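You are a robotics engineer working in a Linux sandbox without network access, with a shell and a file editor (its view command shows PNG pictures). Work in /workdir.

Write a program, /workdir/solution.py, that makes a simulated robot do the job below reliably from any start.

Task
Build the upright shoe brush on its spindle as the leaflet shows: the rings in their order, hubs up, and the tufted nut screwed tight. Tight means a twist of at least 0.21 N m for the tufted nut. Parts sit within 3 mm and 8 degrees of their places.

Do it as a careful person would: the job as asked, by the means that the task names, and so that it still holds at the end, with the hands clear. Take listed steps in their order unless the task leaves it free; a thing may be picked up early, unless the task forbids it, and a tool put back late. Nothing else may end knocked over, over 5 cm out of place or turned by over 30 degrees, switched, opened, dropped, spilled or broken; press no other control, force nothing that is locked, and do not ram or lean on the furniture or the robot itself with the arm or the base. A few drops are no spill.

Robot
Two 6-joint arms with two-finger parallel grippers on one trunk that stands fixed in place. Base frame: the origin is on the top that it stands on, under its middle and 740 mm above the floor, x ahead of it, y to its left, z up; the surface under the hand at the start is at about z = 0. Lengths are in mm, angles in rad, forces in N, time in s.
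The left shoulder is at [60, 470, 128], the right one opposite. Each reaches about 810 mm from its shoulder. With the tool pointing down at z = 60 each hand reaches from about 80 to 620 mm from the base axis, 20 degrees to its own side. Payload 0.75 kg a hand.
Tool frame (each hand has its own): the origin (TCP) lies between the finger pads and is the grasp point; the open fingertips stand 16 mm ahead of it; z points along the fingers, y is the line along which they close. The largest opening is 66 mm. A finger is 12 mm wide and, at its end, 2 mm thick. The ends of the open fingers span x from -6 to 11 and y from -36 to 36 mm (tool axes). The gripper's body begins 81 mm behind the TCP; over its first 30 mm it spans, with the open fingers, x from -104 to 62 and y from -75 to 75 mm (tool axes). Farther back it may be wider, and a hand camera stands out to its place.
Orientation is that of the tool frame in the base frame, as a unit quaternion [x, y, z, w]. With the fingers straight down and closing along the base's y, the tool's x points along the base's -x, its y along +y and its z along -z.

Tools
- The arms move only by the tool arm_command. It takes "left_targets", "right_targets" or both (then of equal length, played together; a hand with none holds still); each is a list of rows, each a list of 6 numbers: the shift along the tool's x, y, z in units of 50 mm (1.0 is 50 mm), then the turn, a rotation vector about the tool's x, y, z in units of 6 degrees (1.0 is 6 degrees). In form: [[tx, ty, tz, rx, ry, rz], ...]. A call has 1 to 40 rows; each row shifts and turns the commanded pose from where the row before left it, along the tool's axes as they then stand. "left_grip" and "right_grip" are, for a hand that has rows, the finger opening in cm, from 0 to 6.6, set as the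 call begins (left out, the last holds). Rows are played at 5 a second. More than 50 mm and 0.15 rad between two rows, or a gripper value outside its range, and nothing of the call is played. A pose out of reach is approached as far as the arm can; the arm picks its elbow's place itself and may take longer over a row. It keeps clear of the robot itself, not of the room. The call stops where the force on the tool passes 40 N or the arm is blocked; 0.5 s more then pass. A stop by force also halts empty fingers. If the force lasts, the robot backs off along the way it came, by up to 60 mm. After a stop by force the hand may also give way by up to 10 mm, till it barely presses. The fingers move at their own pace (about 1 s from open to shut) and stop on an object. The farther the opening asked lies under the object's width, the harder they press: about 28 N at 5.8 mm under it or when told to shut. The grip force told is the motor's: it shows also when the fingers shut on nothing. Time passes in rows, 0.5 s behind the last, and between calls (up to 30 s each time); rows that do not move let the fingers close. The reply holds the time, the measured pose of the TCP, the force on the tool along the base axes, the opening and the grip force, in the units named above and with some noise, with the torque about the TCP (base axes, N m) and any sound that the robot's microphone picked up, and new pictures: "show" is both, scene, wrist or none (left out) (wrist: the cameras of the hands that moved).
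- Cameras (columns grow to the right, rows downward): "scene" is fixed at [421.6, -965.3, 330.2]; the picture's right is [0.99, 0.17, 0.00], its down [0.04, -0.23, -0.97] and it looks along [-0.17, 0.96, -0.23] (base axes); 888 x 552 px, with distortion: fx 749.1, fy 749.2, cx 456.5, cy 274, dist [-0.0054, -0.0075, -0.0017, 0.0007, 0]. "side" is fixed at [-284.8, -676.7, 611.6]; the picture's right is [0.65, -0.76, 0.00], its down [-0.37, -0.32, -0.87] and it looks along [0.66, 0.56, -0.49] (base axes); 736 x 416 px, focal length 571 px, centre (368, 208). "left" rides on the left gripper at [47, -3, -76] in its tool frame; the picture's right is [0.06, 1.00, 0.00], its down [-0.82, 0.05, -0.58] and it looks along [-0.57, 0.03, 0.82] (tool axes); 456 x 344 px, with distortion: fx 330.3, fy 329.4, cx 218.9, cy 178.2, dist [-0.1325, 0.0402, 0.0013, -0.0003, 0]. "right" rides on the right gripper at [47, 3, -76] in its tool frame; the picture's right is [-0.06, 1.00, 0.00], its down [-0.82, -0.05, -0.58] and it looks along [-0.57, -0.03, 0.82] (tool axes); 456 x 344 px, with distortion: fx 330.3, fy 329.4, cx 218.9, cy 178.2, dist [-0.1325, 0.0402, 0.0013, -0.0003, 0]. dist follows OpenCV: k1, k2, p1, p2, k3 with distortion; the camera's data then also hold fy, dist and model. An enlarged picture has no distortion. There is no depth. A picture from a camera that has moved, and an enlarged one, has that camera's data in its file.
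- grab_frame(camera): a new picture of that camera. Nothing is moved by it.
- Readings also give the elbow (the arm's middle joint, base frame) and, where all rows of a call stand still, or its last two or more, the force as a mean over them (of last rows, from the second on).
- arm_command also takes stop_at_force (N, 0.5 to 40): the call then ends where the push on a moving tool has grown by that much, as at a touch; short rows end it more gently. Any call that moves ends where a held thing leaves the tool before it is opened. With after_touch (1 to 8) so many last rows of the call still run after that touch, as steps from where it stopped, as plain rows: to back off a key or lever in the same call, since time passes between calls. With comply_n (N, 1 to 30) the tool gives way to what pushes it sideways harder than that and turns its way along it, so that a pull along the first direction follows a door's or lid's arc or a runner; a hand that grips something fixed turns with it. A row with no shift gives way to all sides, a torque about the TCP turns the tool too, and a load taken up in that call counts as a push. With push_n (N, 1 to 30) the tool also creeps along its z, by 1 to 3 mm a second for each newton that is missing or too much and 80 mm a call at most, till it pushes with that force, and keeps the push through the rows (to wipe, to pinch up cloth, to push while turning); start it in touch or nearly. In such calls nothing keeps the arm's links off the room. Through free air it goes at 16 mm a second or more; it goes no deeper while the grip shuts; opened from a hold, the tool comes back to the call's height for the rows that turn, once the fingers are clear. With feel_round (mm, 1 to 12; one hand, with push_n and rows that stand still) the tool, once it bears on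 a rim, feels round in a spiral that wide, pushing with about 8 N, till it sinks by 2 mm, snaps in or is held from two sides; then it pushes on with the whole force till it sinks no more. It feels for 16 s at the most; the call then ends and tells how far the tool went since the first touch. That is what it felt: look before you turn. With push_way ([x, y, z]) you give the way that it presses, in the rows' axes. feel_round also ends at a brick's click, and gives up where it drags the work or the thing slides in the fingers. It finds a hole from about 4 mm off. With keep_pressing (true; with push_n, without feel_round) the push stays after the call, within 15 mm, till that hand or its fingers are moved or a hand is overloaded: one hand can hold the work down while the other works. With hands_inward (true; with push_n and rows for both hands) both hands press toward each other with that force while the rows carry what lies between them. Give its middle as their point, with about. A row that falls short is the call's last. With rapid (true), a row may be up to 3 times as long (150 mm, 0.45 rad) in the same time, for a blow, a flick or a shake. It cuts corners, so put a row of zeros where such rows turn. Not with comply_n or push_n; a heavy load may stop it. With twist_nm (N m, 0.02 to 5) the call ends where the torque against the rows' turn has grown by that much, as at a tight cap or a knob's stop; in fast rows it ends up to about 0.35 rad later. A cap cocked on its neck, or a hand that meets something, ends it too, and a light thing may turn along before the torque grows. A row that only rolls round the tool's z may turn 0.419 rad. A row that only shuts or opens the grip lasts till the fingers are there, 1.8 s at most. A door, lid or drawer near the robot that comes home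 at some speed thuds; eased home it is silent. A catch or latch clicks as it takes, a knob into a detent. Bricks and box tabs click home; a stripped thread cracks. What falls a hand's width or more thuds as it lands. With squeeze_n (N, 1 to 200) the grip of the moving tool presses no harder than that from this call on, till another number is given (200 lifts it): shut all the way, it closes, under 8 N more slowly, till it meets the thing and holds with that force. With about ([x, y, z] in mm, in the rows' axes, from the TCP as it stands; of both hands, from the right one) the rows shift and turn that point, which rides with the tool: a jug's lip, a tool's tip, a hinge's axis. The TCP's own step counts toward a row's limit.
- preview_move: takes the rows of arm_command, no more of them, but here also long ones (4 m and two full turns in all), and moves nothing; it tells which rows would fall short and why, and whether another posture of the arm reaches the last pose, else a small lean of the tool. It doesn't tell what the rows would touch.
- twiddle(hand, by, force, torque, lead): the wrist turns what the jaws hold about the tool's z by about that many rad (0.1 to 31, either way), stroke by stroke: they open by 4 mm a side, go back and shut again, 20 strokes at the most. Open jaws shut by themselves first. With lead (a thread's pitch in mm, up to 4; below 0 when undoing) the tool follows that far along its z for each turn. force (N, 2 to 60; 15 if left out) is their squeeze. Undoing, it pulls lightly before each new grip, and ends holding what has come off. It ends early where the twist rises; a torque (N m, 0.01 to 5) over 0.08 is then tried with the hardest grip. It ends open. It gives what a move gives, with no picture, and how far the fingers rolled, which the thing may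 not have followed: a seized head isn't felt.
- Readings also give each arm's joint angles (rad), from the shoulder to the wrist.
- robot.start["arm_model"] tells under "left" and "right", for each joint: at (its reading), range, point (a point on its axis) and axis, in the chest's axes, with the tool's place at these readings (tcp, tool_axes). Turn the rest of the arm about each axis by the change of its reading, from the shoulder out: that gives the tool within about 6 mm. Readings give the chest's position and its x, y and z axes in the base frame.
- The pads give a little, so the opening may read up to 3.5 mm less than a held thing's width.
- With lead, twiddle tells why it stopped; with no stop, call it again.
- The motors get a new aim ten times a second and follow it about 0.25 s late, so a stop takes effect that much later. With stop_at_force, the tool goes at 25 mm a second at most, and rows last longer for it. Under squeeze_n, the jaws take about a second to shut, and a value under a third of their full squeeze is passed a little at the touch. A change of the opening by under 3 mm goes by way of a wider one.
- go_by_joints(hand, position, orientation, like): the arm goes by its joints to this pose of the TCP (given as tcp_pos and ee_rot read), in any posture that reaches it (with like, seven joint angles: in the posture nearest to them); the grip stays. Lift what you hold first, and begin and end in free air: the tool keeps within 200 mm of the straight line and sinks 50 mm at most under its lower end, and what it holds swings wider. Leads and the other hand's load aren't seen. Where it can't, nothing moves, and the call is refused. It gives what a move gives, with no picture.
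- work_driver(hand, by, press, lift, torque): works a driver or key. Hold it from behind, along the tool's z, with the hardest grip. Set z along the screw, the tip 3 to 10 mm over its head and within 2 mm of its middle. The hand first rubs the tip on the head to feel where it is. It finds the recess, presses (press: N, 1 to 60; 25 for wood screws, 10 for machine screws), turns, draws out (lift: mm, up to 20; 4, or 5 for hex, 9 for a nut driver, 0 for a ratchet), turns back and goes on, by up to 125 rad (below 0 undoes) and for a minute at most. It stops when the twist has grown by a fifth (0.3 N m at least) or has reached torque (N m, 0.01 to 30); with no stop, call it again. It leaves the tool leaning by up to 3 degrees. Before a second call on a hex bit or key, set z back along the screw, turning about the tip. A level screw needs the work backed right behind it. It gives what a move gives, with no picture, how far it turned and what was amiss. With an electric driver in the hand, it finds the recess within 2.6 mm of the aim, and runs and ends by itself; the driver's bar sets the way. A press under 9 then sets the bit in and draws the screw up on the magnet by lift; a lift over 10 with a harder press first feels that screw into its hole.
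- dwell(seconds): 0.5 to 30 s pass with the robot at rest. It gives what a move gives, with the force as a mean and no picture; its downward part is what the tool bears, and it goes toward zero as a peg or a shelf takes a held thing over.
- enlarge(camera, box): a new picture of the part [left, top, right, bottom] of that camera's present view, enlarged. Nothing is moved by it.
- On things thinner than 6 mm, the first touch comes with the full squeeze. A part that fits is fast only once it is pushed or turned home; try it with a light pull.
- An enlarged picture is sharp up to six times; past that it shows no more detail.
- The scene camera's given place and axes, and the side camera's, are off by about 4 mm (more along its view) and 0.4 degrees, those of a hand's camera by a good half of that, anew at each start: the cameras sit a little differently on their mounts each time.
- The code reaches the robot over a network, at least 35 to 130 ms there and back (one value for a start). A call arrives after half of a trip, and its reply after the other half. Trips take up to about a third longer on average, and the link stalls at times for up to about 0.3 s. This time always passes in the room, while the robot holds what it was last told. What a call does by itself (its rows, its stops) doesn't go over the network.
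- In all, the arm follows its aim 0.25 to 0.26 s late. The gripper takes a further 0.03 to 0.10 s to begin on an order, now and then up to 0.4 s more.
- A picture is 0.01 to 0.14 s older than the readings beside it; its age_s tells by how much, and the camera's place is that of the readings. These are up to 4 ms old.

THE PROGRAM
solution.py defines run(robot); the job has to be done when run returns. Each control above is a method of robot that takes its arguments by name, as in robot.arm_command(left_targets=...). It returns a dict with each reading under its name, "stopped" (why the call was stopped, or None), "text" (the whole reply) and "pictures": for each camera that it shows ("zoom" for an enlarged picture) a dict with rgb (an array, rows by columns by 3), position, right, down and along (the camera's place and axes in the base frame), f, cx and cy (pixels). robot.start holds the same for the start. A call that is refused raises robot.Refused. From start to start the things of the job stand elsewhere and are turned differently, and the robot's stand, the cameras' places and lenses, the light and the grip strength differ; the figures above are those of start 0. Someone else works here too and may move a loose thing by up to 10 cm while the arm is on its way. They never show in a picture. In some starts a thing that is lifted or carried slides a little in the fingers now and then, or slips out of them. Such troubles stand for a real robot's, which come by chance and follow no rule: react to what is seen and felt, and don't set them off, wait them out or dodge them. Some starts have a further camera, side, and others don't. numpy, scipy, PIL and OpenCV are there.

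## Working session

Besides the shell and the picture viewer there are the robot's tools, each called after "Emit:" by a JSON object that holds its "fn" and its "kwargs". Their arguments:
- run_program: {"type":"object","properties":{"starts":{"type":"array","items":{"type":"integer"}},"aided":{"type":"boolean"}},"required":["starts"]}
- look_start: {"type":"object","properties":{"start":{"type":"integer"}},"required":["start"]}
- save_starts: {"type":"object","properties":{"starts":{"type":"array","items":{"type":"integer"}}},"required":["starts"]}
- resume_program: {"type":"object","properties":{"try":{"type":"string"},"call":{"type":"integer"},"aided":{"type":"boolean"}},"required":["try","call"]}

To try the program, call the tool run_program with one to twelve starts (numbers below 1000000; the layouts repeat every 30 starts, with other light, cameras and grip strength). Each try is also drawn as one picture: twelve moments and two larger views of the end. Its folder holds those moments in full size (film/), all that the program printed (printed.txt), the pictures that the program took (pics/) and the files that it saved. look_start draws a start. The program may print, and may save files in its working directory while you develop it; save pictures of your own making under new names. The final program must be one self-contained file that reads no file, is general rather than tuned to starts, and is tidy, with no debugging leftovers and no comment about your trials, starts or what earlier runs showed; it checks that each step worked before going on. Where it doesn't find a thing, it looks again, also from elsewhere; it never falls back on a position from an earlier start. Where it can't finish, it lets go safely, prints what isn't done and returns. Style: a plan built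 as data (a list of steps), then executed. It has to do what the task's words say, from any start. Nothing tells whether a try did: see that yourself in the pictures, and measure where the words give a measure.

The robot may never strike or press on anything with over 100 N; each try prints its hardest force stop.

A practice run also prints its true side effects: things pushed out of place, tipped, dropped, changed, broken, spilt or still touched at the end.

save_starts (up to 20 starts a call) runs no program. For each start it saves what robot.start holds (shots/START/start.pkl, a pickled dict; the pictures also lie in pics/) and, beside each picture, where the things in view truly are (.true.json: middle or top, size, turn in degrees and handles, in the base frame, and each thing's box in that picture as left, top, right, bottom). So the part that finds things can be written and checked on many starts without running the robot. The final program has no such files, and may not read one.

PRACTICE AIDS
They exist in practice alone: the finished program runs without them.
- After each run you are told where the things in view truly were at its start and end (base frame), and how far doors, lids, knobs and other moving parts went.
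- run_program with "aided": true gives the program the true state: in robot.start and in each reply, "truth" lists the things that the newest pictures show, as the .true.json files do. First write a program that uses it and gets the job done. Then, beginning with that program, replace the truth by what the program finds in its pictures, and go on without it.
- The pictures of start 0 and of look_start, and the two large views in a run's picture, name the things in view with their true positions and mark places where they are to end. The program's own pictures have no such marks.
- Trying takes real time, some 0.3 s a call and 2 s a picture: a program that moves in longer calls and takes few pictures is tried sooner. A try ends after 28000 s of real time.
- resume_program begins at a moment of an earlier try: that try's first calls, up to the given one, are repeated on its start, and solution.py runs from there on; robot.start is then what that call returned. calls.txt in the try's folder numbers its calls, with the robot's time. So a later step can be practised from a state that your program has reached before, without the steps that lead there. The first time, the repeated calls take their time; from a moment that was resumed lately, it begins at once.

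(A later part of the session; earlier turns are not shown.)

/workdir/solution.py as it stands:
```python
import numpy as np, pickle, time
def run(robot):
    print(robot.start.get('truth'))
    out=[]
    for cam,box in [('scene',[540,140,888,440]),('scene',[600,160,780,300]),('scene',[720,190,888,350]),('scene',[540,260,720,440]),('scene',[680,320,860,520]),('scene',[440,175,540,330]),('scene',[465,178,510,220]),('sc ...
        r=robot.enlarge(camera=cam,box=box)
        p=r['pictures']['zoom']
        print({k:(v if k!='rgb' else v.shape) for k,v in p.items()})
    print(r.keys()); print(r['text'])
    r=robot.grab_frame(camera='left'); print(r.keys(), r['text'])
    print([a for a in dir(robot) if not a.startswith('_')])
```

Emit:
{"fn": "run_program", "kwargs": {"starts": [7], "aided": true}}

```text
start 7: the program ran to its end; ended at 1 s after 10 calls; force stops 0; side effects: none; picture: runs/004_start7/film.png
truly, at the start (base frame, mm): brush spindle middle [499.0, 84.0, 100.0], turned -42.0 degrees; drive collar middle [228.0, 22.0, 7.0], turned -63.0 degrees; stiff brush ring middle [318.0, -113.0, 12.0], turned -30.0 degrees; fibre brush ring middle [132.0, 246.0, 12.0], turned -51.0 degrees; stiff brush ring middle [517.0, 263.0, 12.0], turned 94.0 degrees; soft brush ring middle [410.0, -71.0, 12.0], turned -106.0 degrees; fibre brush ring middle [302.0, -323.0, 12.0], turned -112.0 degrees; soft brush ring middle [344.0, 78.0, 12.0], turned 109.0 degrees; clamp washer middle [373.0, 311.0, 6.0], turned 132.0 degrees; tufted nut middle [365.0, 223.0, 16.0], turned 80.0 degrees; leaflet middle [585.0, -279.0, 133.0], turned -98.0 degrees
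truly, at the end (base frame, mm): brush spindle middle [499.0, 84.0, 100.0], turned -42.0 degrees; drive collar middle [228.0, 22.0, 7.0], turned -63.0 degrees; stiff brush ring middle [318.0, -113.0, 12.0], turned -30.0 degrees; fibre brush ring middle [132.0, 246.0, 12.0], turned -51.0 degrees; stiff brush ring middle [517.0, 263.0, 12.0], turned 94.0 degrees; soft brush ring middle [410.0, -71.0, 12.0], turned -106.0 degrees; fibre brush ring middle [302.0, -323.0, 12.0], turned -112.0 degrees; soft brush ring middle [344.0, 78.0, 12.0], turned 109.0 degrees; clamp washer middle [373.0, 311.0, 6.0], turned 132.0 degrees; tufted nut middle [365.0, 223.0, 16.0], turned 80.0 degrees; leaflet middle [585.0, -279.0, 133.0], turned -98.0 degrees
t': array([ 0.8992, -0.4376,  0.    ]), 'down': array([-0.1587, -0.326 , -0.932 ]), 'along': array([ 0.4078,  0.838 , -0.3625]), 'f': 1315.7, 'cx': 42.9, 'cy': 244.3, 'age_s': 0.048, 'rgb': (549, 888, 3)}
{'position': array([  11.2, -815.9,  448.7]), 'right': array([ 0.8992, -0.4376,  0.    ]), 'down': array([-0.1587, -0.326 , -0.932 ]), 'along': array([ 0.4078,  0.838 , -0.3625]), 'f': 2824.4, 'cx': -471.6, 'cy': 446.2, 'age_s': 0.021, 'rgb': (549, 888, 3)}
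{'position': array([  11.2, -815.9,  448.7]), 'right': array([ 0.8992, -0.4376,  0.    ]), 'down': array([-0.1587, -0.326 , -0.932 ]), 'along': array([ 0.4078,  0.838 , -0.3625]), 'f': 2466.9, 'cx': -696.5, 'cy': 286.8, 'age_s': 0.017, 'rgb': (549, 888, 3)}
{'position': array([  11.2, -815.9,  448.7]), 'right': array([ 0.8992, -0.4376,  0.    ]), 'down': array([-0.1587, -0.326 , -0.932 ]), 'along': array([ 0.4078,  0.838 , -0.3625]), 'f': 2193.8, 'cx': -84.8, 'cy': 42.5, 'age_s': 0.023, 'rgb': (549, 888, 3)}
{'position': array([  11.2, -815.9,  448.7]), 'right': array([ 0.8992, -0.4376,  0.    ]), 'down': array([-0.1587, -0.326 , -0.932 ]), 'along': array([ 0.4078,  0.838 , -0.3625]), 'f': 1965.3, 'cx': -374.4, 'cy': -125.9, 'age_s': 0.043, 'rgb': (549, 888, 3)}
{'position': array([  11.2, -815.9,  448.7]), 'right': array([ 0.8992, -0.4376,  0.    ]), 'down': array([-0.1587, -0.326 , -0.932 ]), 'along': array([ 0.4078,  0.838 , -0.3625]), 'f': 2554.4, 'cx': 325.2, 'cy': 350.7, 'age_s': 0.026, 'rgb': (549, 888, 3)}
{'position': array([  11.2, -815.9,  448.7]), 'right': array([ 0.8992, -0.4376,  0.    ]), 'down': array([-0.1587, -0.326 , -0.932 ]), 'along': array([ 0.4078,  0.838 , -0.3625]), 'f': 9418.2, 'cx': 38.6, 'cy': 1254.3, 'age_s': 0.046, 'rgb': (549, 888, 3)}
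{'position': array([  11.2, -815.9,  448.7]), 'right': array([ 0.8992, -0.4376,  0.    ]), 'down': array([-0.1587, -0.326 , -0.932 ]), 'along': array([ 0.4078,  0.838 , -0.3625]), 'f': 4653.8, 'cx': 938.4, 'cy': 122.5, 'age_s': 0.019, 'rgb': (549, 888, 3)}
{'position': array([  11.2, -815.9,  448.7]), 'right': array([ 0.8992, -0.4376,  0.    ]), 'down': array([-0.1587, -0.326 , -0.932 ]), 'along': array([ 0.4078,  0.838 , -0.3625]), 'f': 5267.1, 'cx': 455.2, 'cy': -446.1, 'age_s': 0.025, 'rgb': (549, 888, 3)}
dict_keys(['stopped', 'text', '7.31 times; it has an f, cx and cy of its own', 'truth', 'pictures'])
7.31 times; it has an f, cx and cy of its own
dict_keys(['stopped', 'text', 'taken', 'truth', 'pictures']) taken
['Refused', 'start']
```

```bash
cd /workdir; ls runs/004_start7 runs/004_start7/*/; cat runs/004_start7/calls.txt; head -c 3000 runs/004_start7/printed.txt
cat > dev/mont.py <<'E'
import sys,cv2,numpy as np,os
def mont(files,out,cols=3,w=640,label=True):
    ims=[]
    for f in files:
        im=cv2.imread(f) if isinstance(f,str) else f
        h=int(im.shape[0]*w/im.shape[1])
        im=cv2.resize(im,(w,h),interpolation=cv2.INTER_AREA if w<im.shape[1] else cv2.INTER_CUBIC)
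        if label and isinstance(f,str): cv2.putText(im,os.path.basename(f)[:-4],(4,16),0,0.5,(0,255,255),1)
        ims.append(im)
    H=max(i.shape[0] for i in ims)
    ims=[np.pad(i,((0,H-i.shape[0]),(0,0),(0,0))) for i in ims]
    while len(ims)%cols: ims.append(np.zeros_like(ims[0]))
    cv2.imwrite(out,np.vstack([np.hstack(ims[i:i+cols]) for i in range(0,len(ims),cols)]))
if __name__=='__main__':
    mont(sys.argv[4:],sys.argv[1],int(sys.argv[2]),int(sys.argv[3]))
E
python3 dev/mont.py view/a.png 3 640 runs/004_start7/pics/*zoom*.png
```

```text
runs/004_start7:
calls.txt
film
film.png
pics
printed.txt
solution.py

runs/004_start7/film/:
00_0s.png
01_0s.png
02_0s.png
03_0s.png
04_0s.png
05_0s.png
06_1s.png
07_1s.png
08_1s.png
09_1s.png
10_1s.png
11_1s.png

runs/004_start7/pics/:
000_left.json
000_left.png
000_right.json
000_right.png
000_scene.json
000_scene.png
000_side.json
000_side.png
001_zoom.json
001_zoom.png
002_zoom.json
002_zoom.png
003_zoom.json
003_zoom.png
004_zoom.json
004_zoom.png
005_zoom.json
005_zoom.png
006_zoom.json
006_zoom.png
007_zoom.json
007_zoom.png
008_zoom.json
008_zoom.png
009_zoom.json
009_zoom.png
010_left.json
010_left.png
1 0.1 s enlarge
2 0.2 s enlarge
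3 0.4 s enlarge
4 0.5 s enlarge
5 0.6 s enlarge
6 0.8 s enlarge
7 0.9 s enlarge
8 1.0 s enlarge
9 1.2 s enlarge
10 1.4 s grab_frame
[{'name': 'brush spindle', 'centre': [499.0, 84.0, 100.0], 'size': [116.0, 116.0, 199.0], 'yaw': -42.0, 'tilt': 0, 'foot_top_z': [0.0, 199.0]}, {'name': 'drive collar', 'centre': [228.0, 22.0, 7.0], 'size': [37.0, 43.0, 14.0], 'yaw': -63.0, 'tilt': 0, 'foot_top_z': [0.0, 14.0]}, {'name': 'stiff brush ring', 'centre': [318.0, -113.0, 12.0], 'size': [54.0, 54.0, 23.0], 'yaw': -30.0, 'tilt': 0, 'foot_top_z': [0.0, 23.0]}, {'name': 'fibre brush ring', 'centre': [132.0, 246.0, 12.0], 'size': [54.0, 54.0, 23.0], 'yaw': -51.0, 'tilt': 0, 'foot_top_z': [0.0, 23.0]}, {'name': 'stiff brush ring', 'centre': [517.0, 263.0, 12.0], 'size': [54.0, 54.0, 23.0], 'yaw': 94.0, 'tilt': 0, 'foot_top_z': [0.0, 23.0]}, {'name': 'soft brush ring', 'centre': [410.0, -71.0, 12.0], 'size': [54.0, 54.0, 23.0], 'yaw': -106.0, 'tilt': 0, 'foot_top_z': [0.0, 23.0]}, {'name': 'fibre brush ring', 'centre': [302.0, -323.0, 12.0], 'size': [54.0, 54.0, 23.0], 'yaw': -112.0, 'tilt': 0, 'foot_top_z': [0.0, 23.0]}, {'name': 'soft brush ring', 'centre': [344.0, 78.0, 12.0], 'size': [54.0, 54.0, 23.0], 'yaw': 109.0, 'tilt': 0, 'foot_top_z': [0.0, 23.0]}, {'name': 'clamp washer', 'centre': [373.0, 311.0, 6.0], 'size': [30.0, 34.0, 11.0], 'yaw': 132.0, 'tilt': 0, 'foot_top_z': [0.0, 11.0]}, {'name': 'tufted nut', 'centre': [365.0, 223.0, 16.0], 'size': [30.0, 30.0, 31.0], 'yaw': 80.0, 'tilt': 0, 'foot_top_z': [0.0, 31.0]}, {'name': 'leaflet', 'centre': [585.0, -279.0, 133.0], 'size': [420.0, 193.0, 265.0], 'yaw': -98.0, 'tilt': 0, 'foot_top_z': [0.0, 265.0]}]
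{'position': array([  11.2, -815.9,  448.7]), 'right': array([ 0.8992, -0.4376,  0.    ]), 'down': array([-0.1587, -0.326 , -0.932 ]), 'along': array([ 0.4078,  0.838 , -0.3625]), 'f': 1315.7, 'cx': 42.9, 'cy': 244.3, 'age_s': 0.048, 'rgb': (549, 888, 3)}
{'position': array([  11.2, -815.9,  448.7]), 'right': array([ 0.8992, -0.4376,  0.    ]), 'down': array([-0.1587, -0.326 , -0.932 ]), 'along': array([ 0.4078,  0.838 , -0.3625]), 'f': 2824.4, 'cx': -471.6, 'cy': 446.2, 'age_s': 0.021, 'rgb': (549, 888, 3)}
{'position': array([  11.2, -815.9,  448.7]), 'right': array([ 0.8992, -0.4376,  0.    ]), 'down': array([-0.1587, -0.326 , -0.932 ]), 'along': array([ 0.4078,  0.838 , -0.3625]), 'f': 2466.9, 'cx': -696.5, 'cy': 286.8, 'age_s': 0.017, 'rgb': (549, 888, 3)}
{'position': array([  11.2, -815.9,  448.7]), 'right': array([ 0.8992, -0.4376,  0.    ]), 'down': array([-0.1587, -0.326 , -0.932 ]), 'along': array([ 0.4078,  0.838 , -0.3625]), 'f': 2193.8, 'cx': -84.8, 'cy': 42.5, 'age_s': 0.023, 'rgb': (549, 888, 3)}
{'position': array([  11.2, -815.9,  448.7]), 'right': array([ 0.8992, -0.4376,  0.    ]), 'down': array([-0.1587, -0.326 , -0.932 ]), 'along': array([ 0.4078,  0.838 , -0.3625]), 'f': 1965.3, 'cx': -374.4, 'cy': -125.9, 'age_s': 0.043, 'rgb': (549, 888, 3)}
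{'position': array([  11.2, -815.9,  448.7]), 'right': array([ 0.8992, -0.4376,  0.    ]), 'down': array([-0.1587, -0.326 , -0.932 ]), 'along': array([ 0.4078,  0.838 , -
```

View /workdir/view/a.png

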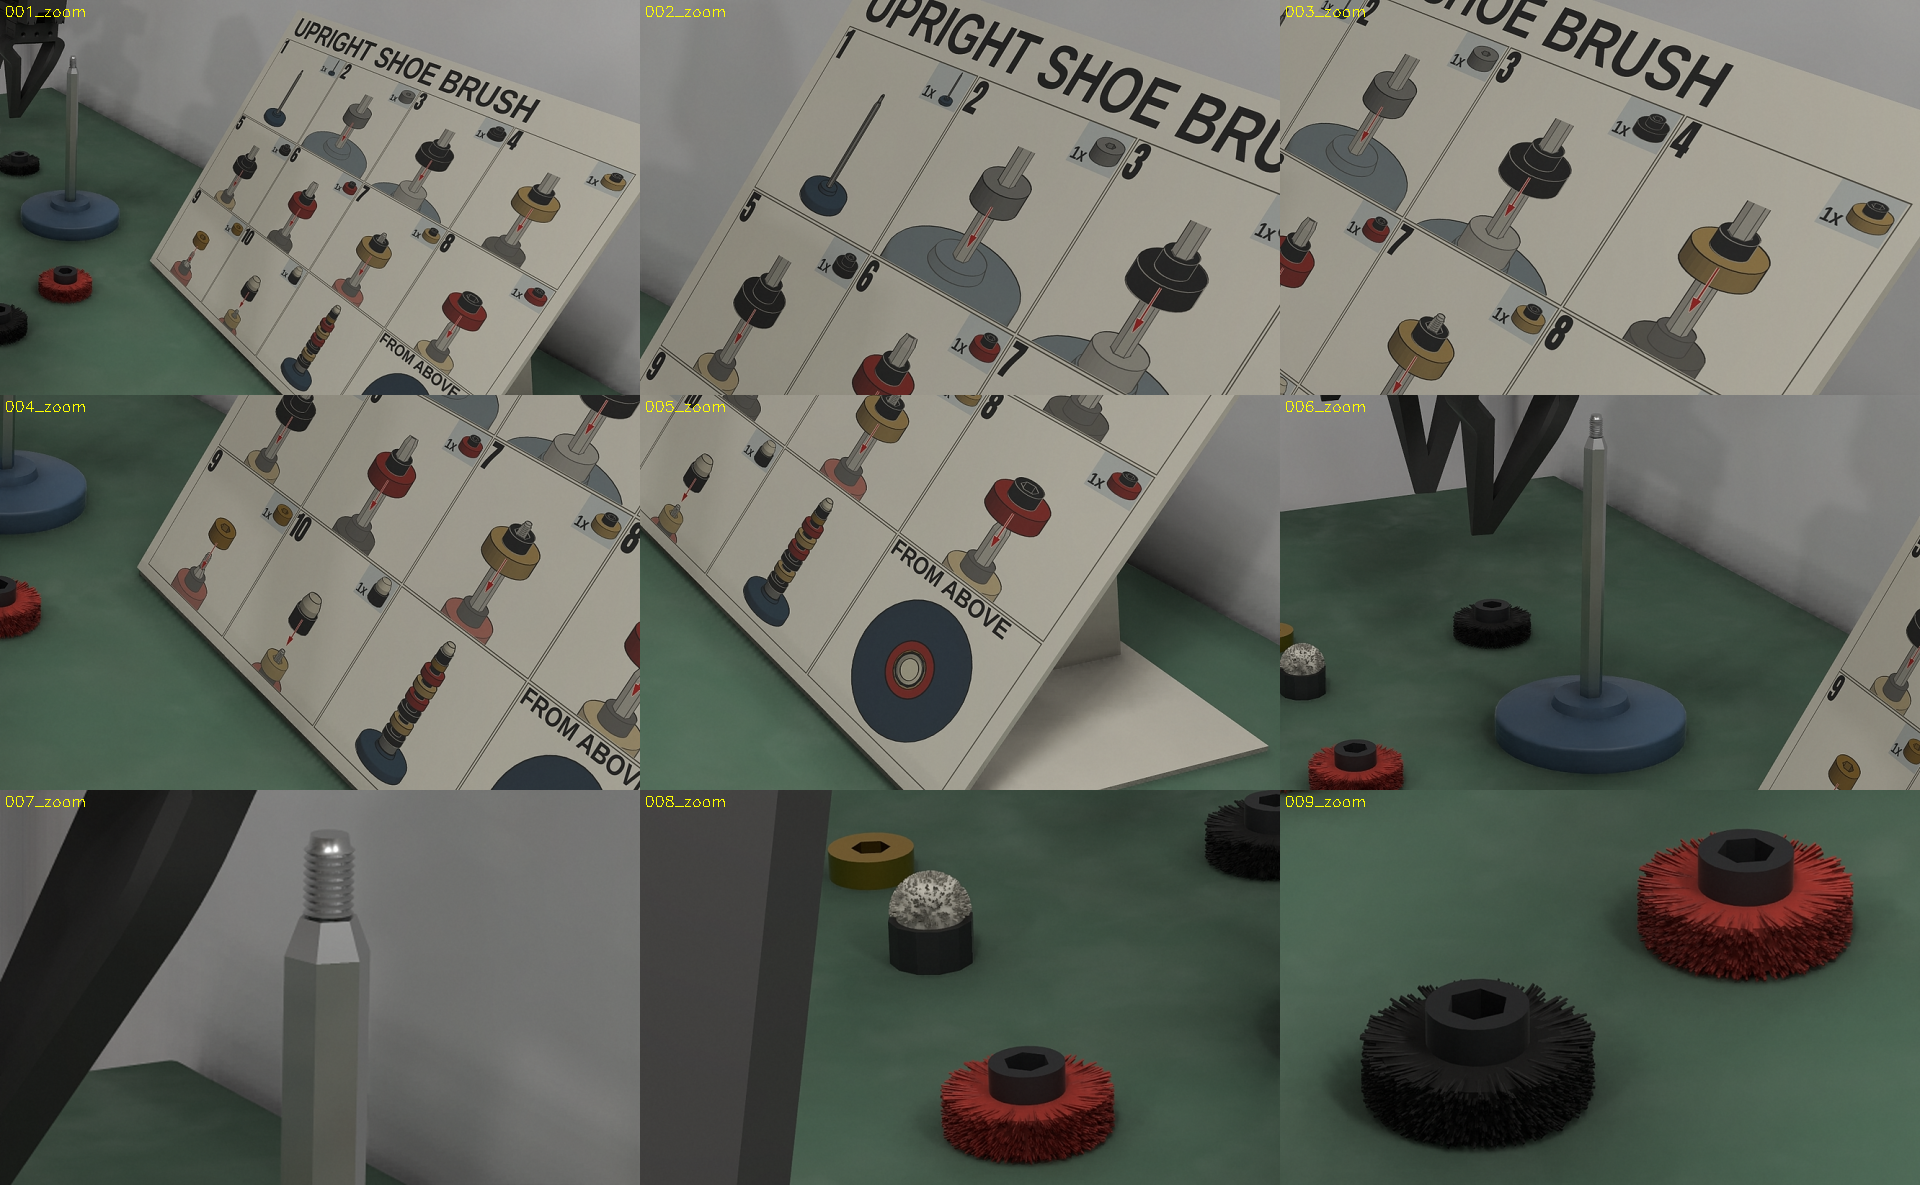

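```bash
cd /workdir
cat > dev/base.py <<'E'
import numpy as np, pickle, time
from scipy.spatial.transform import Rotation as Rot
np.set_printoptions(precision=2,suppress=True,linewidth=200)
DOWN=np.diag([-1.,1,-1])
def Rz(a): return Rot.from_euler('z',a,degrees=True).as_matrix()
def Ry(a): return Rot.from_euler('y',a,degrees=True).as_matrix()
def ori(yaw,tilt=0):
    # yaw: heading of tool +x (camera side); tilt>0: fingers point toward the heading, camera on top
    return Rz(yaw+180)@DOWN@Ry(tilt)
class Arm:
    def __init__(s,robot,side):
        s.robot=robot;s.side=side;s.take(robot.start);s.log=[]
    def take(s,r):
        s.r=r;s.p=np.array(r[s.side+'_tcp_pos']);s.R=Rot.from_quat(r[s.side+'_ee_rot']).as_matrix()
        s.q=np.array(r[s.side+'_joint angles']);s.F=np.array(r[s.side+'_wrist_force']);s.T=np.array(r[s.side+'_ft_torque']);s.w=r[s.side+'_grip_width']
        return r
    def rows(s,rows,grip=None,**k):
        k[s.side+'_targets']=[[float(x) for x in r] for r in rows]
        if grip is not None:k[s.side+'_grip']=grip/10
        r=s.take(s.robot.arm_command(**k))
        if r['stopped']:print('STOP',r['stopped'])
        ex=[l for l in r['text'].split('\n') if not l.startswith(('left_','right_','chest','time_s'))]
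        if ex:print('   TXT',ex)
        return r
    def move(s,p,R=None,step=25,rstep=6,hold=0,**k):
        R=s.R if R is None else R
        d=np.array(p,float)-s.p;rv=Rot.from_matrix(s.R.T@R).as_rotvec()
        n=int(min(40-hold,max(1,np.ceil(np.linalg.norm(d)/step),np.ceil(np.degrees(np.linalg.norm(rv))/rstep))))
        rows=[];Rc=s.R
        for i in range(n):
            rows.append(list(Rc.T@d/n/50)+list(np.degrees(rv)/n/6));Rc=Rc@Rot.from_rotvec(rv/n).as_matrix()
        return s.rows(rows+[[0]*6]*hold,**k)
    def err(s,p,R): return s.p-p,np.degrees(Rot.from_matrix(s.R@R.T).as_rotvec())
    def joints(s,p,R,**k):
        r=s.take(s.robot.go_by_joints(hand=s.side,position=[float(x) for x in p],orientation=[float(x) for x in Rot.from_matrix(R).as_quat()],**k))
        if r['stopped']:print('STOP',r['stopped'])
        return r
E
cat dev/base.py - > solution.py <<'E'
def run(robot):
    L=Arm(robot,'left');Rr=Arm(robot,'right')
    t0=time.time()
    for i in range(2):
        r=L.rows([[0]*6]);print('zero',L.p,L.q,r['time_s'])
    print(r['text']);print(r.keys())
    for ax in range(3):
        for st in [1,1,1,1,1,1,-1,-1,-1,-1,-1,-1]:
            row=[0]*6;row[ax]=-st/50;p0=L.p;R0=L.R
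            L.rows([row]);print(ax,st,*L.err(p0,R0),L.F,L.T)
    print('real',time.time()-t0)
    print(robot.preview_move(left_targets=[[-10,0,0,0,0,0]])['text'])
    print(robot.preview_move(left_targets=[[0,0,0,0,0,0]])['text'])
    p=np.array([250,-250,200.]);R=ori(180)
    r=Rr.joints(p,R);print(Rr.err(p,R),r['time_s'],r['text'][-300:])
    for i in range(3):
        Rr.move(p,R);print(Rr.err(p,R))
    sc=robot.start['pictures']['scene']
    def zoom(P,half):
        d=P-sc['position'];z=d@sc['along'];u=sc['cx']+sc['f']*(d@sc['right'])/z;v=sc['cy']+sc['f']*(d@sc['down'])/z;h=half*sc['f']/z
        return robot.enlarge(camera='scene',box=[int(u-h),int(v-h),int(u+h),int(v+h)])
    zoom(p+[0,0,70],110);print('pose',Rr.p,Rr.R)
    robot.grab_frame(camera='right')
    Rr.rows([[0]*6],grip=0,show='wrist')
    robot.enlarge(camera='right',box=[0,0,456,344])
    robot.enlarge(camera='right',box=[170,80,270,160])
    Rr.move(p,ori(90),grip=66);Rr.move(p,ori(90));print('pose',Rr.p,Rr.R,Rr.q)
    zoom(p+[0,0,70],110)
    print('real',time.time()-t0)
E
```

```text
(no output)
```

Emit:
{"fn": "run_program", "kwargs": {"starts": [0], "aided": true}}

```text
start 0: the program ran to its end; ended at 42 s after 52 calls; force stops 0; side effects: none; picture: runs/005_start0/film.png
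truly, at the start (base frame, mm): brush spindle middle [419.0, 84.0, 100.0], turned 6.0 degrees; drive collar middle [194.0, -206.0, 7.0], turned -75.0 degrees; stiff brush ring middle [311.0, -259.0, 12.0], turned 21.0 degrees; fibre brush ring middle [146.0, -31.0, 12.0], turned 122.0 degrees; stiff brush ring middle [536.0, 186.0, 12.0], turned -95.0 degrees; soft brush ring middle [245.0, -62.0, 12.0], turned -144.0 degrees; fibre brush ring middle [180.0, -331.0, 12.0], turned 50.0 degrees; soft brush ring middle [250.0, 197.0, 12.0], turned -151.0 degrees; clamp washer middle [285.0, -134.0, 6.0], turned -171.0 degrees; tufted nut middle [322.0, -83.0, 16.0], turned 88.0 degrees; leaflet middle [535.0, -310.0, 133.0], turned -98.0 degrees
truly, at the end (base frame, mm): brush spindle middle [419.0, 84.0, 100.0], turned 6.0 degrees; drive collar middle [194.0, -206.0, 7.0], turned -75.0 degrees; stiff brush ring middle [311.0, -259.0, 12.0], turned 21.0 degrees; fibre brush ring middle [146.0, -31.0, 12.0], turned 122.0 degrees; stiff brush ring middle [536.0, 186.0, 12.0], turned -95.0 degrees; soft brush ring middle [245.0, -62.0, 12.0], turned -144.0 degrees; fibre brush ring middle [180.0, -331.0, 12.0], turned 50.0 degrees; soft brush ring middle [250.0, 197.0, 12.0], turned -151.0 degrees; clamp washer middle [285.0, -134.0, 6.0], turned -171.0 degrees; tufted nut middle [322.0, -83.0, 16.0], turned 88.0 degrees; leaflet middle [535.0, -310.0, 133.0], turned -98.0 degrees
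] [ 1.4 -2.6 -2.5] [-0.01 -0.09  0.03]
   TXT ["left joints allow a turn about the tool's z of: [4.014, -2.094]"]
2 1 [-0.3  0.6  2.5] [0. 0. 0.] [-0.7  1.9 -4.8] [-0.07 -0.08  0.05]
   TXT ["left joints allow a turn about the tool's z of: [4.014, -2.094]"]
2 -1 [ 0.4 -0.4  0.1] [-0.23 -0.11  0.  ] [ 6.  -8.5  1.7] [0.12 0.04 0.02]
   TXT ["left joints allow a turn about the tool's z of: [4.014, -2.094]"]
2 -1 [ 0.  -0.7  0.1] [-0.12 -0.23 -0.  ] [  7.6 -11.2   3.9] [0.13 0.03 0.04]
   TXT ["left joints allow a turn about the tool's z of: [4.014, -2.094]"]
2 -1 [ 0.2 -0.4  0. ] [-0.23  0.    0.  ] [  7.4 -11.4   4.1] [0.12 0.03 0.03]
   TXT ["left joints allow a turn about the tool's z of: [4.014, -2.094]"]
2 -1 [ 0.9 -0.2  0. ] [0. 0. 0.] [  8.2 -11.8   5.8] [0.11 0.07 0.04]
   TXT ["left joints allow a turn about the tool's z of: [4.014, -2.094]"]
2 -1 [-0.5  0.2 -3.5] [0.23 0.23 0.  ] [ 11.2 -15.7   6.7] [0.07 0.02 0.02]
   TXT ["left joints allow a turn about the tool's z of: [4.014, -2.094]"]
2 -1 [-0.2  0.5 -2.1] [0. 0. 0.] [ 11.5 -15.9   5.6] [ 0.09  0.05 -0.03]
real 34.69953441619873
left hand would fall short: row 1 (row 1: the arm is stretched; short by 454.0 mm and 0.0 rad; no clear posture reaches the last pose from here)
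every row is in reach
(array([ 0.7,  0.6, -5. ]), array([-1.03,  0.69,  0.23])) 32.9 6.2, 6.4, 3.0]
right_ft_torque: [-0.07, 0.03, 0.11]
right_grip_width: 65.9
right_grip_force: 0.1
right_joint angles: [0.859, -0.201, 0.0, 1.902, -0.002, 1.463, 0.855]
right_elbow: [59.1, -471.1, 434.2]
chest position: [-0.1, 0.2, 128.0]
chest axes: [[1.0, 0.0, 0.0], [0.0, 1.0, 0.0], [0.0, 0.0, 1.0]]
   TXT ["right joints allow a turn about the tool's z of: [2.094, -3.84]"]
(array([-0.5,  0. , -0.5]), array([-0.11,  0.11,  0.11]))
   TXT ["right joints allow a turn about the tool's z of: [2.094, -3.84]"]
(array([-0.8, -0.2, -0.2]), array([ 0.11, -0.  ,  0.11]))
   TXT ["right joints allow a turn about the tool's z of: [2.094, -3.84]"]
(array([-0.8, -0.2, -0.2]), array([ 0.11, -0.  ,  0.11]))
pose [ 249.2 -250.2  199.8] [[-1. -0. -0.]
 [-0.  1.  0.]
 [-0.  0. -1.]]
   TXT ["right joints allow a turn about the tool's z of: [2.094, -3.84]"]
   TXT ["right joints allow a turn about the tool's z of: [0.524, -5.411]"]
   TXT ["right joints allow a turn about the tool's z of: [0.524, -5.411]"]
pose [ 250.3 -252.   199.9] [[ 0.01  1.   -0.  ]
 [ 1.   -0.01  0.  ]
 [-0.   -0.   -1.  ]] [ 0.85 -0.22  0.    1.91  0.    1.46  2.44]
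real 49.797640562057495
```

```bash
cd /workdir; grep -v TXT runs/005_start0/printed.txt | head -62 | cut -c1-420;  python3 dev/mont.py view/a.png 3 640 $(ls runs/005_start0/pics/*.png | tail -n +5)
```

```text
zero [346.8  61.8 220.8] [0.96 0.57 0.   0.76 0.   1.84 0.95] 0.8
zero [346.8  61.8 220.8] [0.96 0.57 0.   0.76 0.   1.84 0.95] 1.6
time_s: 1.6
left_tcp_pos: [346.8, 61.8, 220.8]
left_ee_rot: [0.004, 1.0, 0.01, -0.007]
left_wrist_force: [2.6, -1.5, 1.4]
left_mean force: [1.1, -1.73, 1.47]
left_ft_torque: [0.14, -0.01, 0.05]
left_grip_width: 65.9
left_grip_force: 0.2
left_joint angles: [0.958, 0.571, 0.0, 0.756, 0.002, 1.838, 0.951]
left_elbow: [181.9, 295.9, 348.0]
right_tcp_pos: [284.8, -210.6, 318.0]
right_ee_rot: [-0.002, 1.0, -0.008, -0.006]
right_wrist_force: [1.9, 2.3, 2.0]
right_mean force: [2.07, 1.24, 1.9]
right_ft_torque: [0.05, 0.04, 0.05]
right_grip_width: 65.9
right_grip_force: 0.1
right_joint angles: [0.859, 0.005, 0.0, 1.262, -0.002, 1.895, 0.852]
right_elbow: [99.9, -424.1, 427.9]
left joints allow a turn about the tool's z of: [4.014, -2.094]
chest position: [-0.1, 0.2, 128.0]
chest axes: [[1.0, 0.0, 0.0], [0.0, 1.0, 0.0], [0.0, 0.0, 1.0]]
dict_keys(['stopped', 'text', 'time_s', 'left_tcp_pos', 'left_ee_rot', 'left_wrist_force', 'left_mean force', 'left_ft_torque', 'left_grip_width', 'left_grip_force', 'left_joint angles', 'left_elbow', 'right_tcp_pos', 'right_ee_rot', 'right_wrist_force', 'right_mean force', 'right_ft_torque', 'right_grip_width', 'right_grip_force', 'right_joint angles', 'right_elbow', "left joints allow a turn about the tool's z of",
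0 1 [ 0.1 -0.1  0.1] [0. 0. 0.] [-1.6  2.8 -1.2] [ 0.05 -0.09  0.03]
0 1 [0.  0.  0.1] [0. 0. 0.] [-7.   9.7 -5.7] [-0.01 -0.1   0.1 ]
0 1 [0. 0. 0.] [0. 0. 0.] [-6.5  8.1 -4.7] [-0.03 -0.13  0.05]
0 1 [0.2 0.  1.8] [-0.23 -0.11  0.12] [-10.6  13.   -6.8] [-0.02 -0.05  0.11]
0 1 [1.8 0.2 0.2] [0. 0. 0.] [-11.   13.2  -7. ] [-0.01 -0.08  0.15]
0 1 [ 1.1  0.7 -0.3] [0. 0. 0.] [-10.5  13.3  -7.6] [-0.04 -0.1   0.15]
0 -1 [ 0.3 -0.2 -0.1] [0. 0. 0.] [-10.8  13.9  -7.5] [-0.03 -0.07  0.08]
0 -1 [ 0.   0.  -0.1] [0. 0. 0.] [-1.5  0.6  1.2] [0.14 0.01 0.08]
0 -1 [0.1 0.  0. ] [0. 0. 0.] [-1.6  1.6 -1.3] [-0.01 -0.09  0.05]
0 -1 [-0.1  0.1 -0.1] [0. 0. 0.] [ 2.3 -2.3  2. ] [0.06 0.   0.  ]
0 -1 [ 0.2  0.  -1.8] [0.11 0.11 0.  ] [ 6.9 -8.   4.1] [ 0.12  0.02 -0.06]
0 -1 [ 0.   0.  -0.2] [0. 0. 0.] [ 6.2 -8.9  5.1] [ 0.15  0.02 -0.09]
1 1 [-1.4 -0.5 -0.4] [0.11 0.11 0.  ] [ 2.2 -1.3  0.8] [-0.03 -0.08 -0.08]
1 1 [-0.8 -0.2  0.1] [0. 0. 0.] [-6.3 10.5 -5.5] [-0.06 -0.09 -0.13]
1 1 [ 0.3 -0.5  2.2] [-0.11 -0.11 -0.  ] [-8.4 14.3 -7.4] [-0.03 -0.08 -0.1 ]
1 1 [ 0.1 -0.2  1. ] [-0.11  0.    0.  ] [-10.   14.3  -7.9] [-0.02 -0.08 -0.13]
1 1 [ 0.  -0.4  0. ] [0. 0. 0.] [-9.3 14.4 -7.1] [-0.05 -0.08 -0.14]
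1 1 [ 0.2 -1.7  0.1] [-0.   -0.11 -0.  ] [-9.  15.5 -7.6] [-0.08 -0.1  -0.15]
1 -1 [ 0.1 -0.2 -0.1] [-0.11  0.    0.  ] [-3.4  4.1 -0.5] [ 0.08  0.01 -0.1 ]
1 -1 [-0.1 -0.1 -0.1] [0. 0. 0.] [-1.4  3.4 -0.4] [ 0.02 -0.02 -0.08]
1 -1 [-0.1  0.1 -1. ] [0. 0. 0.] [ 5.5 -6.6  4.2] [ 0.11  0.03 -0.06]
1 -1 [-0.3  0.5 -4. ] [ 0.34  0.23 -0.  ] [  8.3 -11.1   6.2] [ 0.09  0.05 -0.11]
1 -1 [-0.3  0.1 -1.5] [0.11 0.11 0.  ] [  9.5 -13.7   5.9] [0.08 0.03 0.02]
1 -1 [ 0.   0.5 -1.7] [0.23 0.23 0.  ] [ 11.5 -15.4   6.4] [0.04 0.   0.04]
2 1 [0.  0.1 0.1] [0. 0. 0.] [  8.8 -12.4   4. ] [-0.08 -0.08  0.  ]
2 1 [-0.8  0.6  0. ] [ 0.23 -0.   -0.  ] [ 6.  -7.   0.3] [-0.07 -0.09  0.01]
2 1 [-0.1  0.2  0.2] [0. 0. 0.] [ 3.7 -6.1 -0.1] [-0.05 -0.1   0.  ]
2 1 [-0.4  0.6  0.9] [0.11 0.11 0.  ] [-0.9  1.4 -4.2] [-0.08 -0.08  0.05]
2 1 [ 0.  -0.1  1.2] [0. 0. 0.] [ 1.4 -2.6 -2.5] [-0.01 -0.09  0.03]
2 1 [-0.3  0.6  2.5] [0. 0. 0.] [-0.7  1.9 -4.8] [-0.07 -0.08  0.05]
2 -1 [ 0.4 -0.4  0.1] [-0.23 -0.11  0.  ] [ 6.  -8.5  1.7] [0.12 0.04 0.02]
2 -1 [ 0.  -0.7  0.1] [-0.12 -0.23 -0.  ] [  7.6 -11.2   3.9] [0.13 0.03 0.04]
2 -1 [ 0.2 -0.4  0. ] [-0.23  0.    0.  ] [  7.4 -11.4   4.1] [0.12 0.03 0.03]
2 -1 [ 0.9 -0.2  0. ] [0. 0. 0.] [  8.2 -11.8   5.8] [0.11 0.07 0.04]
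2 -1 [-0.5  0.2 -3.5] [0.23 0.23 0.  ] [ 11.2 -15.7   6.7] [0.07 0.02 0.02]
2 -1 [-0.2  0.5 -2.1] [0. 0. 0.] [ 11.5 -15.9   5.6] [ 0.09  0.05 -0.03]
real 34.69953441619873
```

View /workdir/view/a.png

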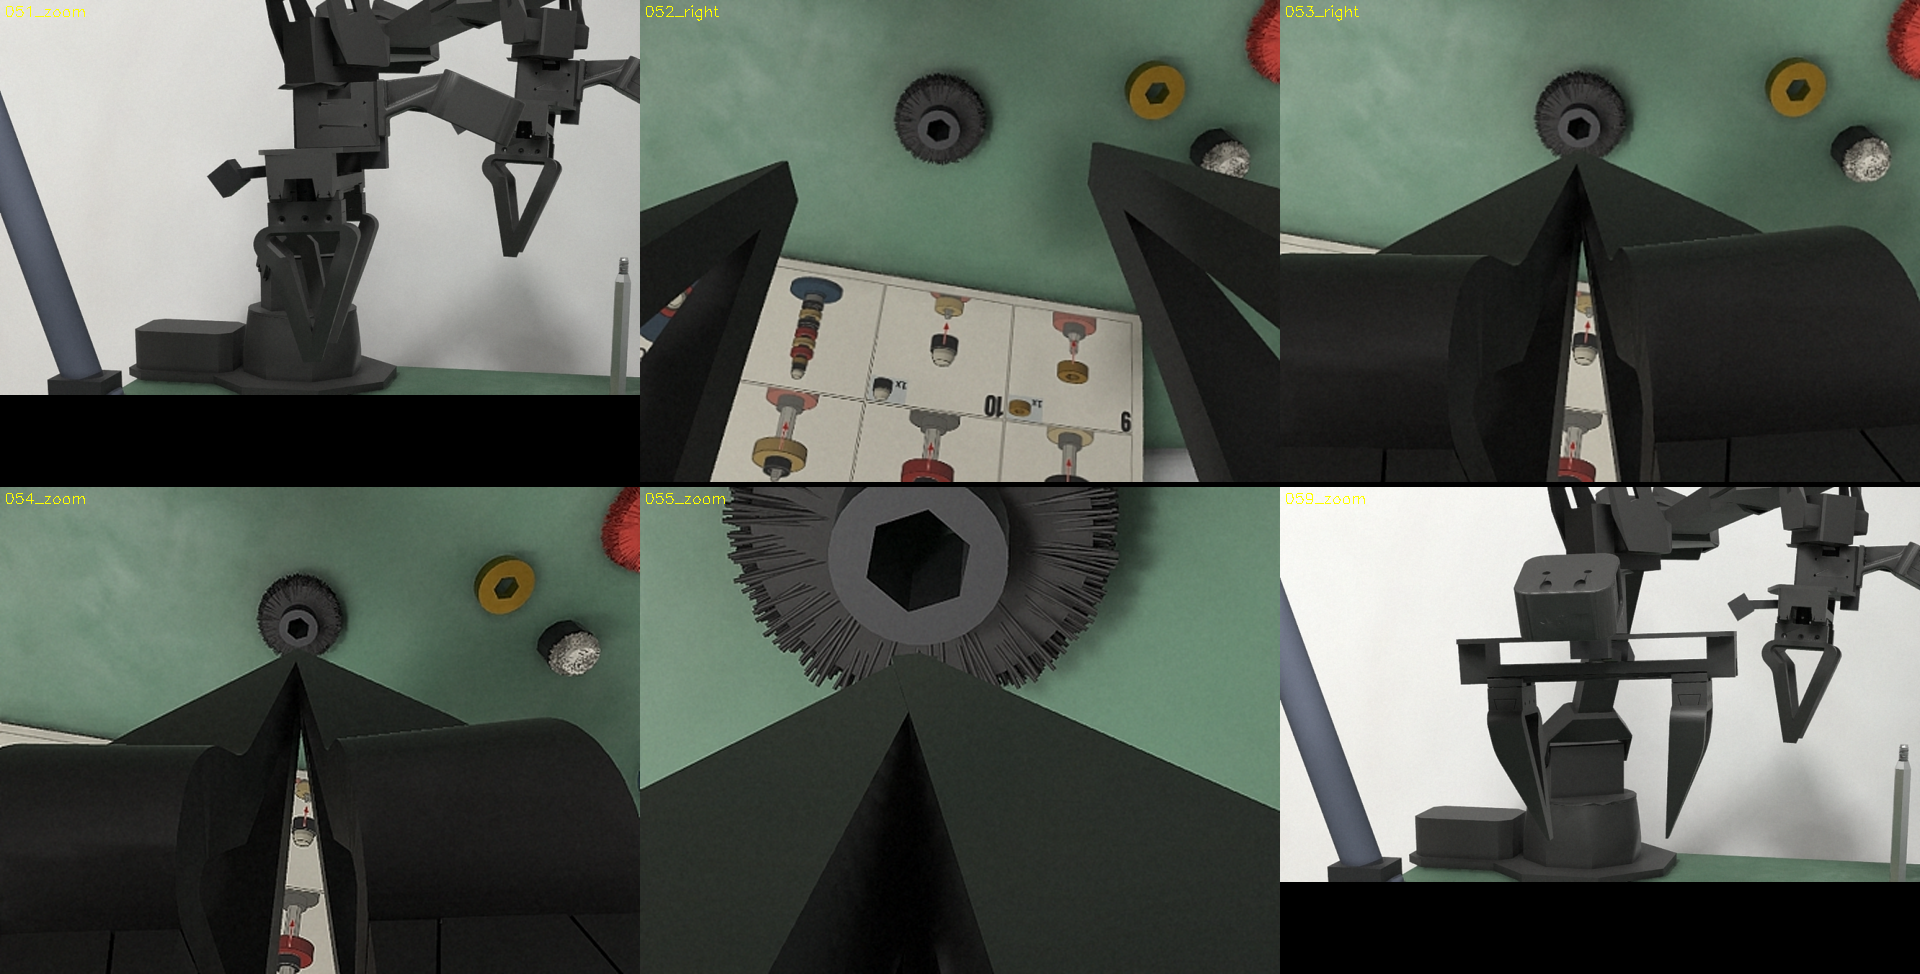

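```bash
cd /workdir; cat > dev/base.py <<'E'
import numpy as np, pickle, time
from scipy.spatial.transform import Rotation as Rot
np.set_printoptions(precision=2,suppress=True,linewidth=200)
def rz(a):
    c,s=np.cos(a),np.sin(a);return np.array([[c,-s,0],[s,c,0],[0,0,1.]])
def ry(a):
    c,s=np.cos(a),np.sin(a);return np.array([[c,0,s],[0,1.,0],[-s,0,c]])
def ori(yaw,tilt=0):
    # yaw: heading of tool +x (camera side); tilt>0: fingers point toward the heading, camera on top
    return rz(np.radians(yaw+180))@ry(np.pi+np.radians(tilt))
UP,FORE,HAND,KINK=np.hypot(300,60),300.,199.7,np.arctan2(60,300)
def fk(q,s):
    A=rz(s*q[0]);B=A@ry(q[1]+q[2]);R=B@rz(s*q[3])@ry(q[4])@rz(s*q[5])
    return np.array([60,-s*470,128.])+A@ry(q[1]+KINK)[:,2]*UP+B[:,2]*FORE+R[:,2]*HAND,R
def ik(p,R,s):
    w=p-R[:,2]*HAND-np.array([60,-s*470,128.]);d=np.linalg.norm(w)
    if d>UP+FORE-0.5:return None
    a=np.arctan2(w[1],w[0]);b=np.arctan2(np.hypot(w[0],w[1]),w[2])-np.arccos((UP**2+d*d-FORE**2)/(2*UP*d))-KINK
    c=np.arccos((d*d-UP**2-FORE**2)/(2*UP*FORE))+KINK
    M=(rz(a)@ry(b+c)).T@R
    return np.array([s*a,b,c,s*np.arctan2(M[1,2],M[0,2]),np.arccos(M[2,2]),s*np.arctan2(M[2,1],-M[2,0])])
LOG=[]
class Arm:
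    def __init__(s,robot,side):
        s.robot=robot;s.side=side;s.s=1 if side=='right' else -1;s.cp=s.cR=None;s.tag='';s.take(robot.start)
    def take(s,r):
        s.r=r;s.p=np.array(r[s.side+'_tcp_pos']);s.R=Rot.from_quat(r[s.side+'_ee_rot']).as_matrix()
        s.q=np.delete(np.array(r[s.side+'_joint angles']),2);s.F=np.array(r.get(s.side+'_mean force',r[s.side+'_wrist_force']));s.T=np.array(r[s.side+'_ft_torque']);s.w=r[s.side+'_grip_width']
        LOG.append(dict(side=s.side,tag=s.tag,p=s.p,R=s.R,q=s.q,F=s.F,T=s.T,w=s.w,cp=s.cp,cR=s.cR,truth=r.get('truth'),t=r['time_s'],stopped=r['stopped']))
        if r['stopped']:print('STOP',r['stopped'])
        ex=[l for l in r['text'].split('\n') if not l.startswith(('left_','right_','chest','time_s','left joints','right joints'))]
        if ex:print('   TXT',ex)
        return r
    def rows(s,rows,grip=None,**k):
        k[s.side+'_targets']=[[float(x) for x in r] for r in rows]
        if grip is not None:k[s.side+'_grip']=grip/10
        return s.take(s.robot.arm_command(**k))
    def cmd(s,p,R=None,step=25,rstep=6,hold=0,**k):
        R=s.cR if R is None else R
        d=np.array(p,float)-s.cp;rv=Rot.from_matrix(s.cR.T@R).as_rotvec()
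        n=int(min(40-hold,max(1,np.ceil(np.linalg.norm(d)/step),np.ceil(np.degrees(np.linalg.norm(rv))/rstep))))
        rows=[];Rc=s.cR
        for i in range(n):
            rows.append(list(Rc.T@d/n/50)+list(np.degrees(rv)/n/6));Rc=Rc@Rot.from_rotvec(rv/n).as_matrix()
        s.cp,s.cR=np.array(p,float),R
        return s.rows(rows+[[0]*6]*hold,**k)
    def move(s,p,R,n=1,**k):
        for i in range(n):
            r=s.cmd(s.cp+p-s.p,Rot.from_matrix(s.cR@s.R.T@R).as_matrix(),**k)
        return r
    def err(s,p,R): return s.p-p,np.degrees(Rot.from_matrix(s.R@R.T).as_rotvec())
    def joints(s,p,R,**k):
        q=ik(np.array(p,float),R,s.s);old=s.cp,s.cR
        s.cp,s.cR=np.array(p,float),R
        try:
            return s.take(s.robot.go_by_joints(hand=s.side,position=[float(x) for x in p],orientation=[float(x) for x in Rot.from_matrix(R).as_quat()],like=[float(x) for x in np.insert(q,2,0)]))
        except s.robot.Refused as e:
            s.cp,s.cR=old;print('REFUSED',e)
def save(): pickle.dump(LOG,open('log.pkl','wb'))
E
cat dev/base.py - > solution.py <<'E'
def run(robot):
  try:
    L=Arm(robot,'left');Rr=Arm(robot,'right');t0=time.time()
    T=robot.start['truth']
    Rr.joints([150,-300,300],ori(180))
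    L.joints(L.p+[0,0,80],ori(180))
    i=3;c=np.array(T[i]['centre']);print(T[i])
    head=np.degrees(np.arctan2(c[1]-470,c[0]-60))
    L.tag='look'
    for yaw,tilt in [(head+180,0),(head+90,0),(head+25,0),(head+25,30),(head+60,30),(head+180,-20),(head-90,0),(head-25,30)]:
        R=ori(yaw,tilt);cam=R@[47,0,-76];al=R@[-.57,0,.82]
        p=c-al*260-cam
        L.joints(p,R);robot.grab_frame(camera='left');print(yaw-head,tilt,L.q,*L.err(p,R))
    R=ori(head-25,30);g=R@[0,0,8.]
    L.tag='pick'
    p=np.array([c[0],c[1],60])-g
    L.move(p,R,2,grip=50);robot.enlarge(camera='left',box=[100,0,356,200])
    p=np.array([c[0],c[1],27])-g
    L.move(p,R,2);robot.enlarge(camera='left',box=[100,0,356,200]);print(L.err(p,R),L.F)
    L.rows([[0]*6],grip=0);print(L.w,L.r['left_grip_force'],L.r['truth'][i]);robot.enlarge(camera='left',box=[100,0,356,200])
    L.move(p+[0,0,100],R);print(L.w,L.p,L.r['truth'][i]);r=robot.enlarge(camera='left',box=[100,0,356,200]);print(r['truth'][i])
    print('real',time.time()-t0)
  finally: save()
E
```

```text
(no output)
```

Emit:
{"fn": "run_program", "kwargs": {"starts": [4], "aided": true}}

```text
start 4: the program ran to its end; ended at 25 s after 28 calls; force stops 0; side effects: ub ring1 is still touched; picture: runs/006_start4/film.png
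truly, at the start (base frame, mm): brush spindle middle [310.0, 53.0, 100.0], turned -84.0 degrees; drive collar middle [217.0, -266.0, 7.0], turned -95.0 degrees; stiff brush ring middle [280.0, -76.0, 12.0], turned -112.0 degrees; fibre brush ring middle [276.0, 259.0, 12.0], turned 2.0 degrees; stiff brush ring middle [151.0, 296.0, 12.0], turned -175.0 degrees; soft brush ring middle [143.0, 41.0, 12.0], turned 30.0 degrees; fibre brush ring middle [307.0, -236.0, 12.0], turned 178.0 degrees; soft brush ring middle [448.0, 316.0, 12.0], turned -42.0 degrees; clamp washer middle [346.0, 220.0, 6.0], turned -58.0 degrees; tufted nut middle [416.0, 79.0, 16.0], turned -108.0 degrees; leaflet middle [539.0, -209.0, 133.0], turned -99.0 degrees
truly, at the end (base frame, mm): brush spindle middle [310.0, 53.0, 100.0], turned -84.0 degrees; drive collar middle [217.0, -266.0, 7.0], turned -95.0 degrees; stiff brush ring middle [280.0, -76.0, 12.0], turned -112.0 degrees; fibre brush ring middle [272.0, 262.0, 105.0], turned 6.0 degrees; stiff brush ring middle [151.0, 296.0, 12.0], turned -175.0 degrees; soft brush ring middle [143.0, 41.0, 12.0], turned 30.0 degrees; fibre brush ring middle [307.0, -236.0, 12.0], turned 178.0 degrees; soft brush ring middle [448.0, 316.0, 12.0], turned -42.0 degrees; clamp washer middle [346.0, 220.0, 6.0], turned -58.0 degrees; tufted nut middle [416.0, 79.0, 16.0], turned -108.0 degrees
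{'name': 'fibre brush ring', 'centre': [276.0, 259.0, 12.0], 'size': [54.0, 54.0, 23.0], 'yaw': 2.0, 'tilt': 0, 'foot_top_z': [0.0, 23.0]}
180.0 0 [ 0.77 -0.48  2.31  0.    1.33  0.01] [ 0.49  1.18 -2.8 ] [0.58 0.51 0.9 ]
90.0 0 [ 0.46 -0.1   1.97 -0.    1.29 -1.89] [-5.92 -0.19 -5.9 ] [0.47 0.95 0.02]
25.0 0 [ 0.66  0.15  1.66 -0.    1.35 -2.8 ] [-2.5  4.2 -7. ] [0.98 0.99 0.8 ]
25.0 30 [ 0.92 -0.37  2.21 -0.35  0.92 -2.4 ] [ 0.53  0.8  -6.02] [1.09 1.04 0.37]
60.0 30 [ 1.03 -0.26  2.11 -0.54  1.21 -1.67] [-1.73  4.66 -6.62] [ 0.96  0.91 -0.15]
180.0 -20 [ 0.78 -0.91  2.7  -0.    1.01 -0.01] [-1.11  0.36 -1.81] [ 0.69  0.26 -0.84]
-90.0 0 [ 1.09 -0.09  1.97  0.    1.29  1.89] [-0.58  5.09 -6.5 ] [1.12 0.59 0.12]
-24.999999999999993 30 [ 0.63 -0.38  2.21  0.35  0.91  2.39] [-0.92 -0.28 -6.12] [ 1.05  0.55 -0.78]
(array([ 0.01,  0.26, -0.13]), array([-0.23, -0.11,  0.18])) [-0.9 -1.1  4.5]
22.7 21.0 {'name': 'fibre brush ring', 'centre': [272.0, 258.0, 12.0], 'size': [54.0, 54.0, 23.0], 'yaw': 5.0, 'tilt': 0, 'foot_top_z': [0.0, 23.0]}
22.7 [271.7 263.9 125.2] {'name': 'fibre brush ring', 'centre': [272.0, 261.0, 105.0], 'size': [54.0, 54.0, 23.0], 'yaw': 6.0, 'tilt': 1, 'foot_top_z': [92.0, 117.0]}
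{'name': 'fibre brush ring', 'centre': [272.0, 262.0, 105.0], 'size': [54.0, 54.0, 23.0], 'yaw': 6.0, 'tilt': 1, 'foot_top_z': [93.0, 117.0]}
real 32.79569101333618
```

```bash
cd /workdir; ls runs/006_start4; python3 dev/mont.py view/a.png 4 456 $(ls runs/006_start4/pics/*.png | tail -n +5)
```

```text
calls.txt
film
film.png
log.pkl
pics
printed.txt
solution.py
```

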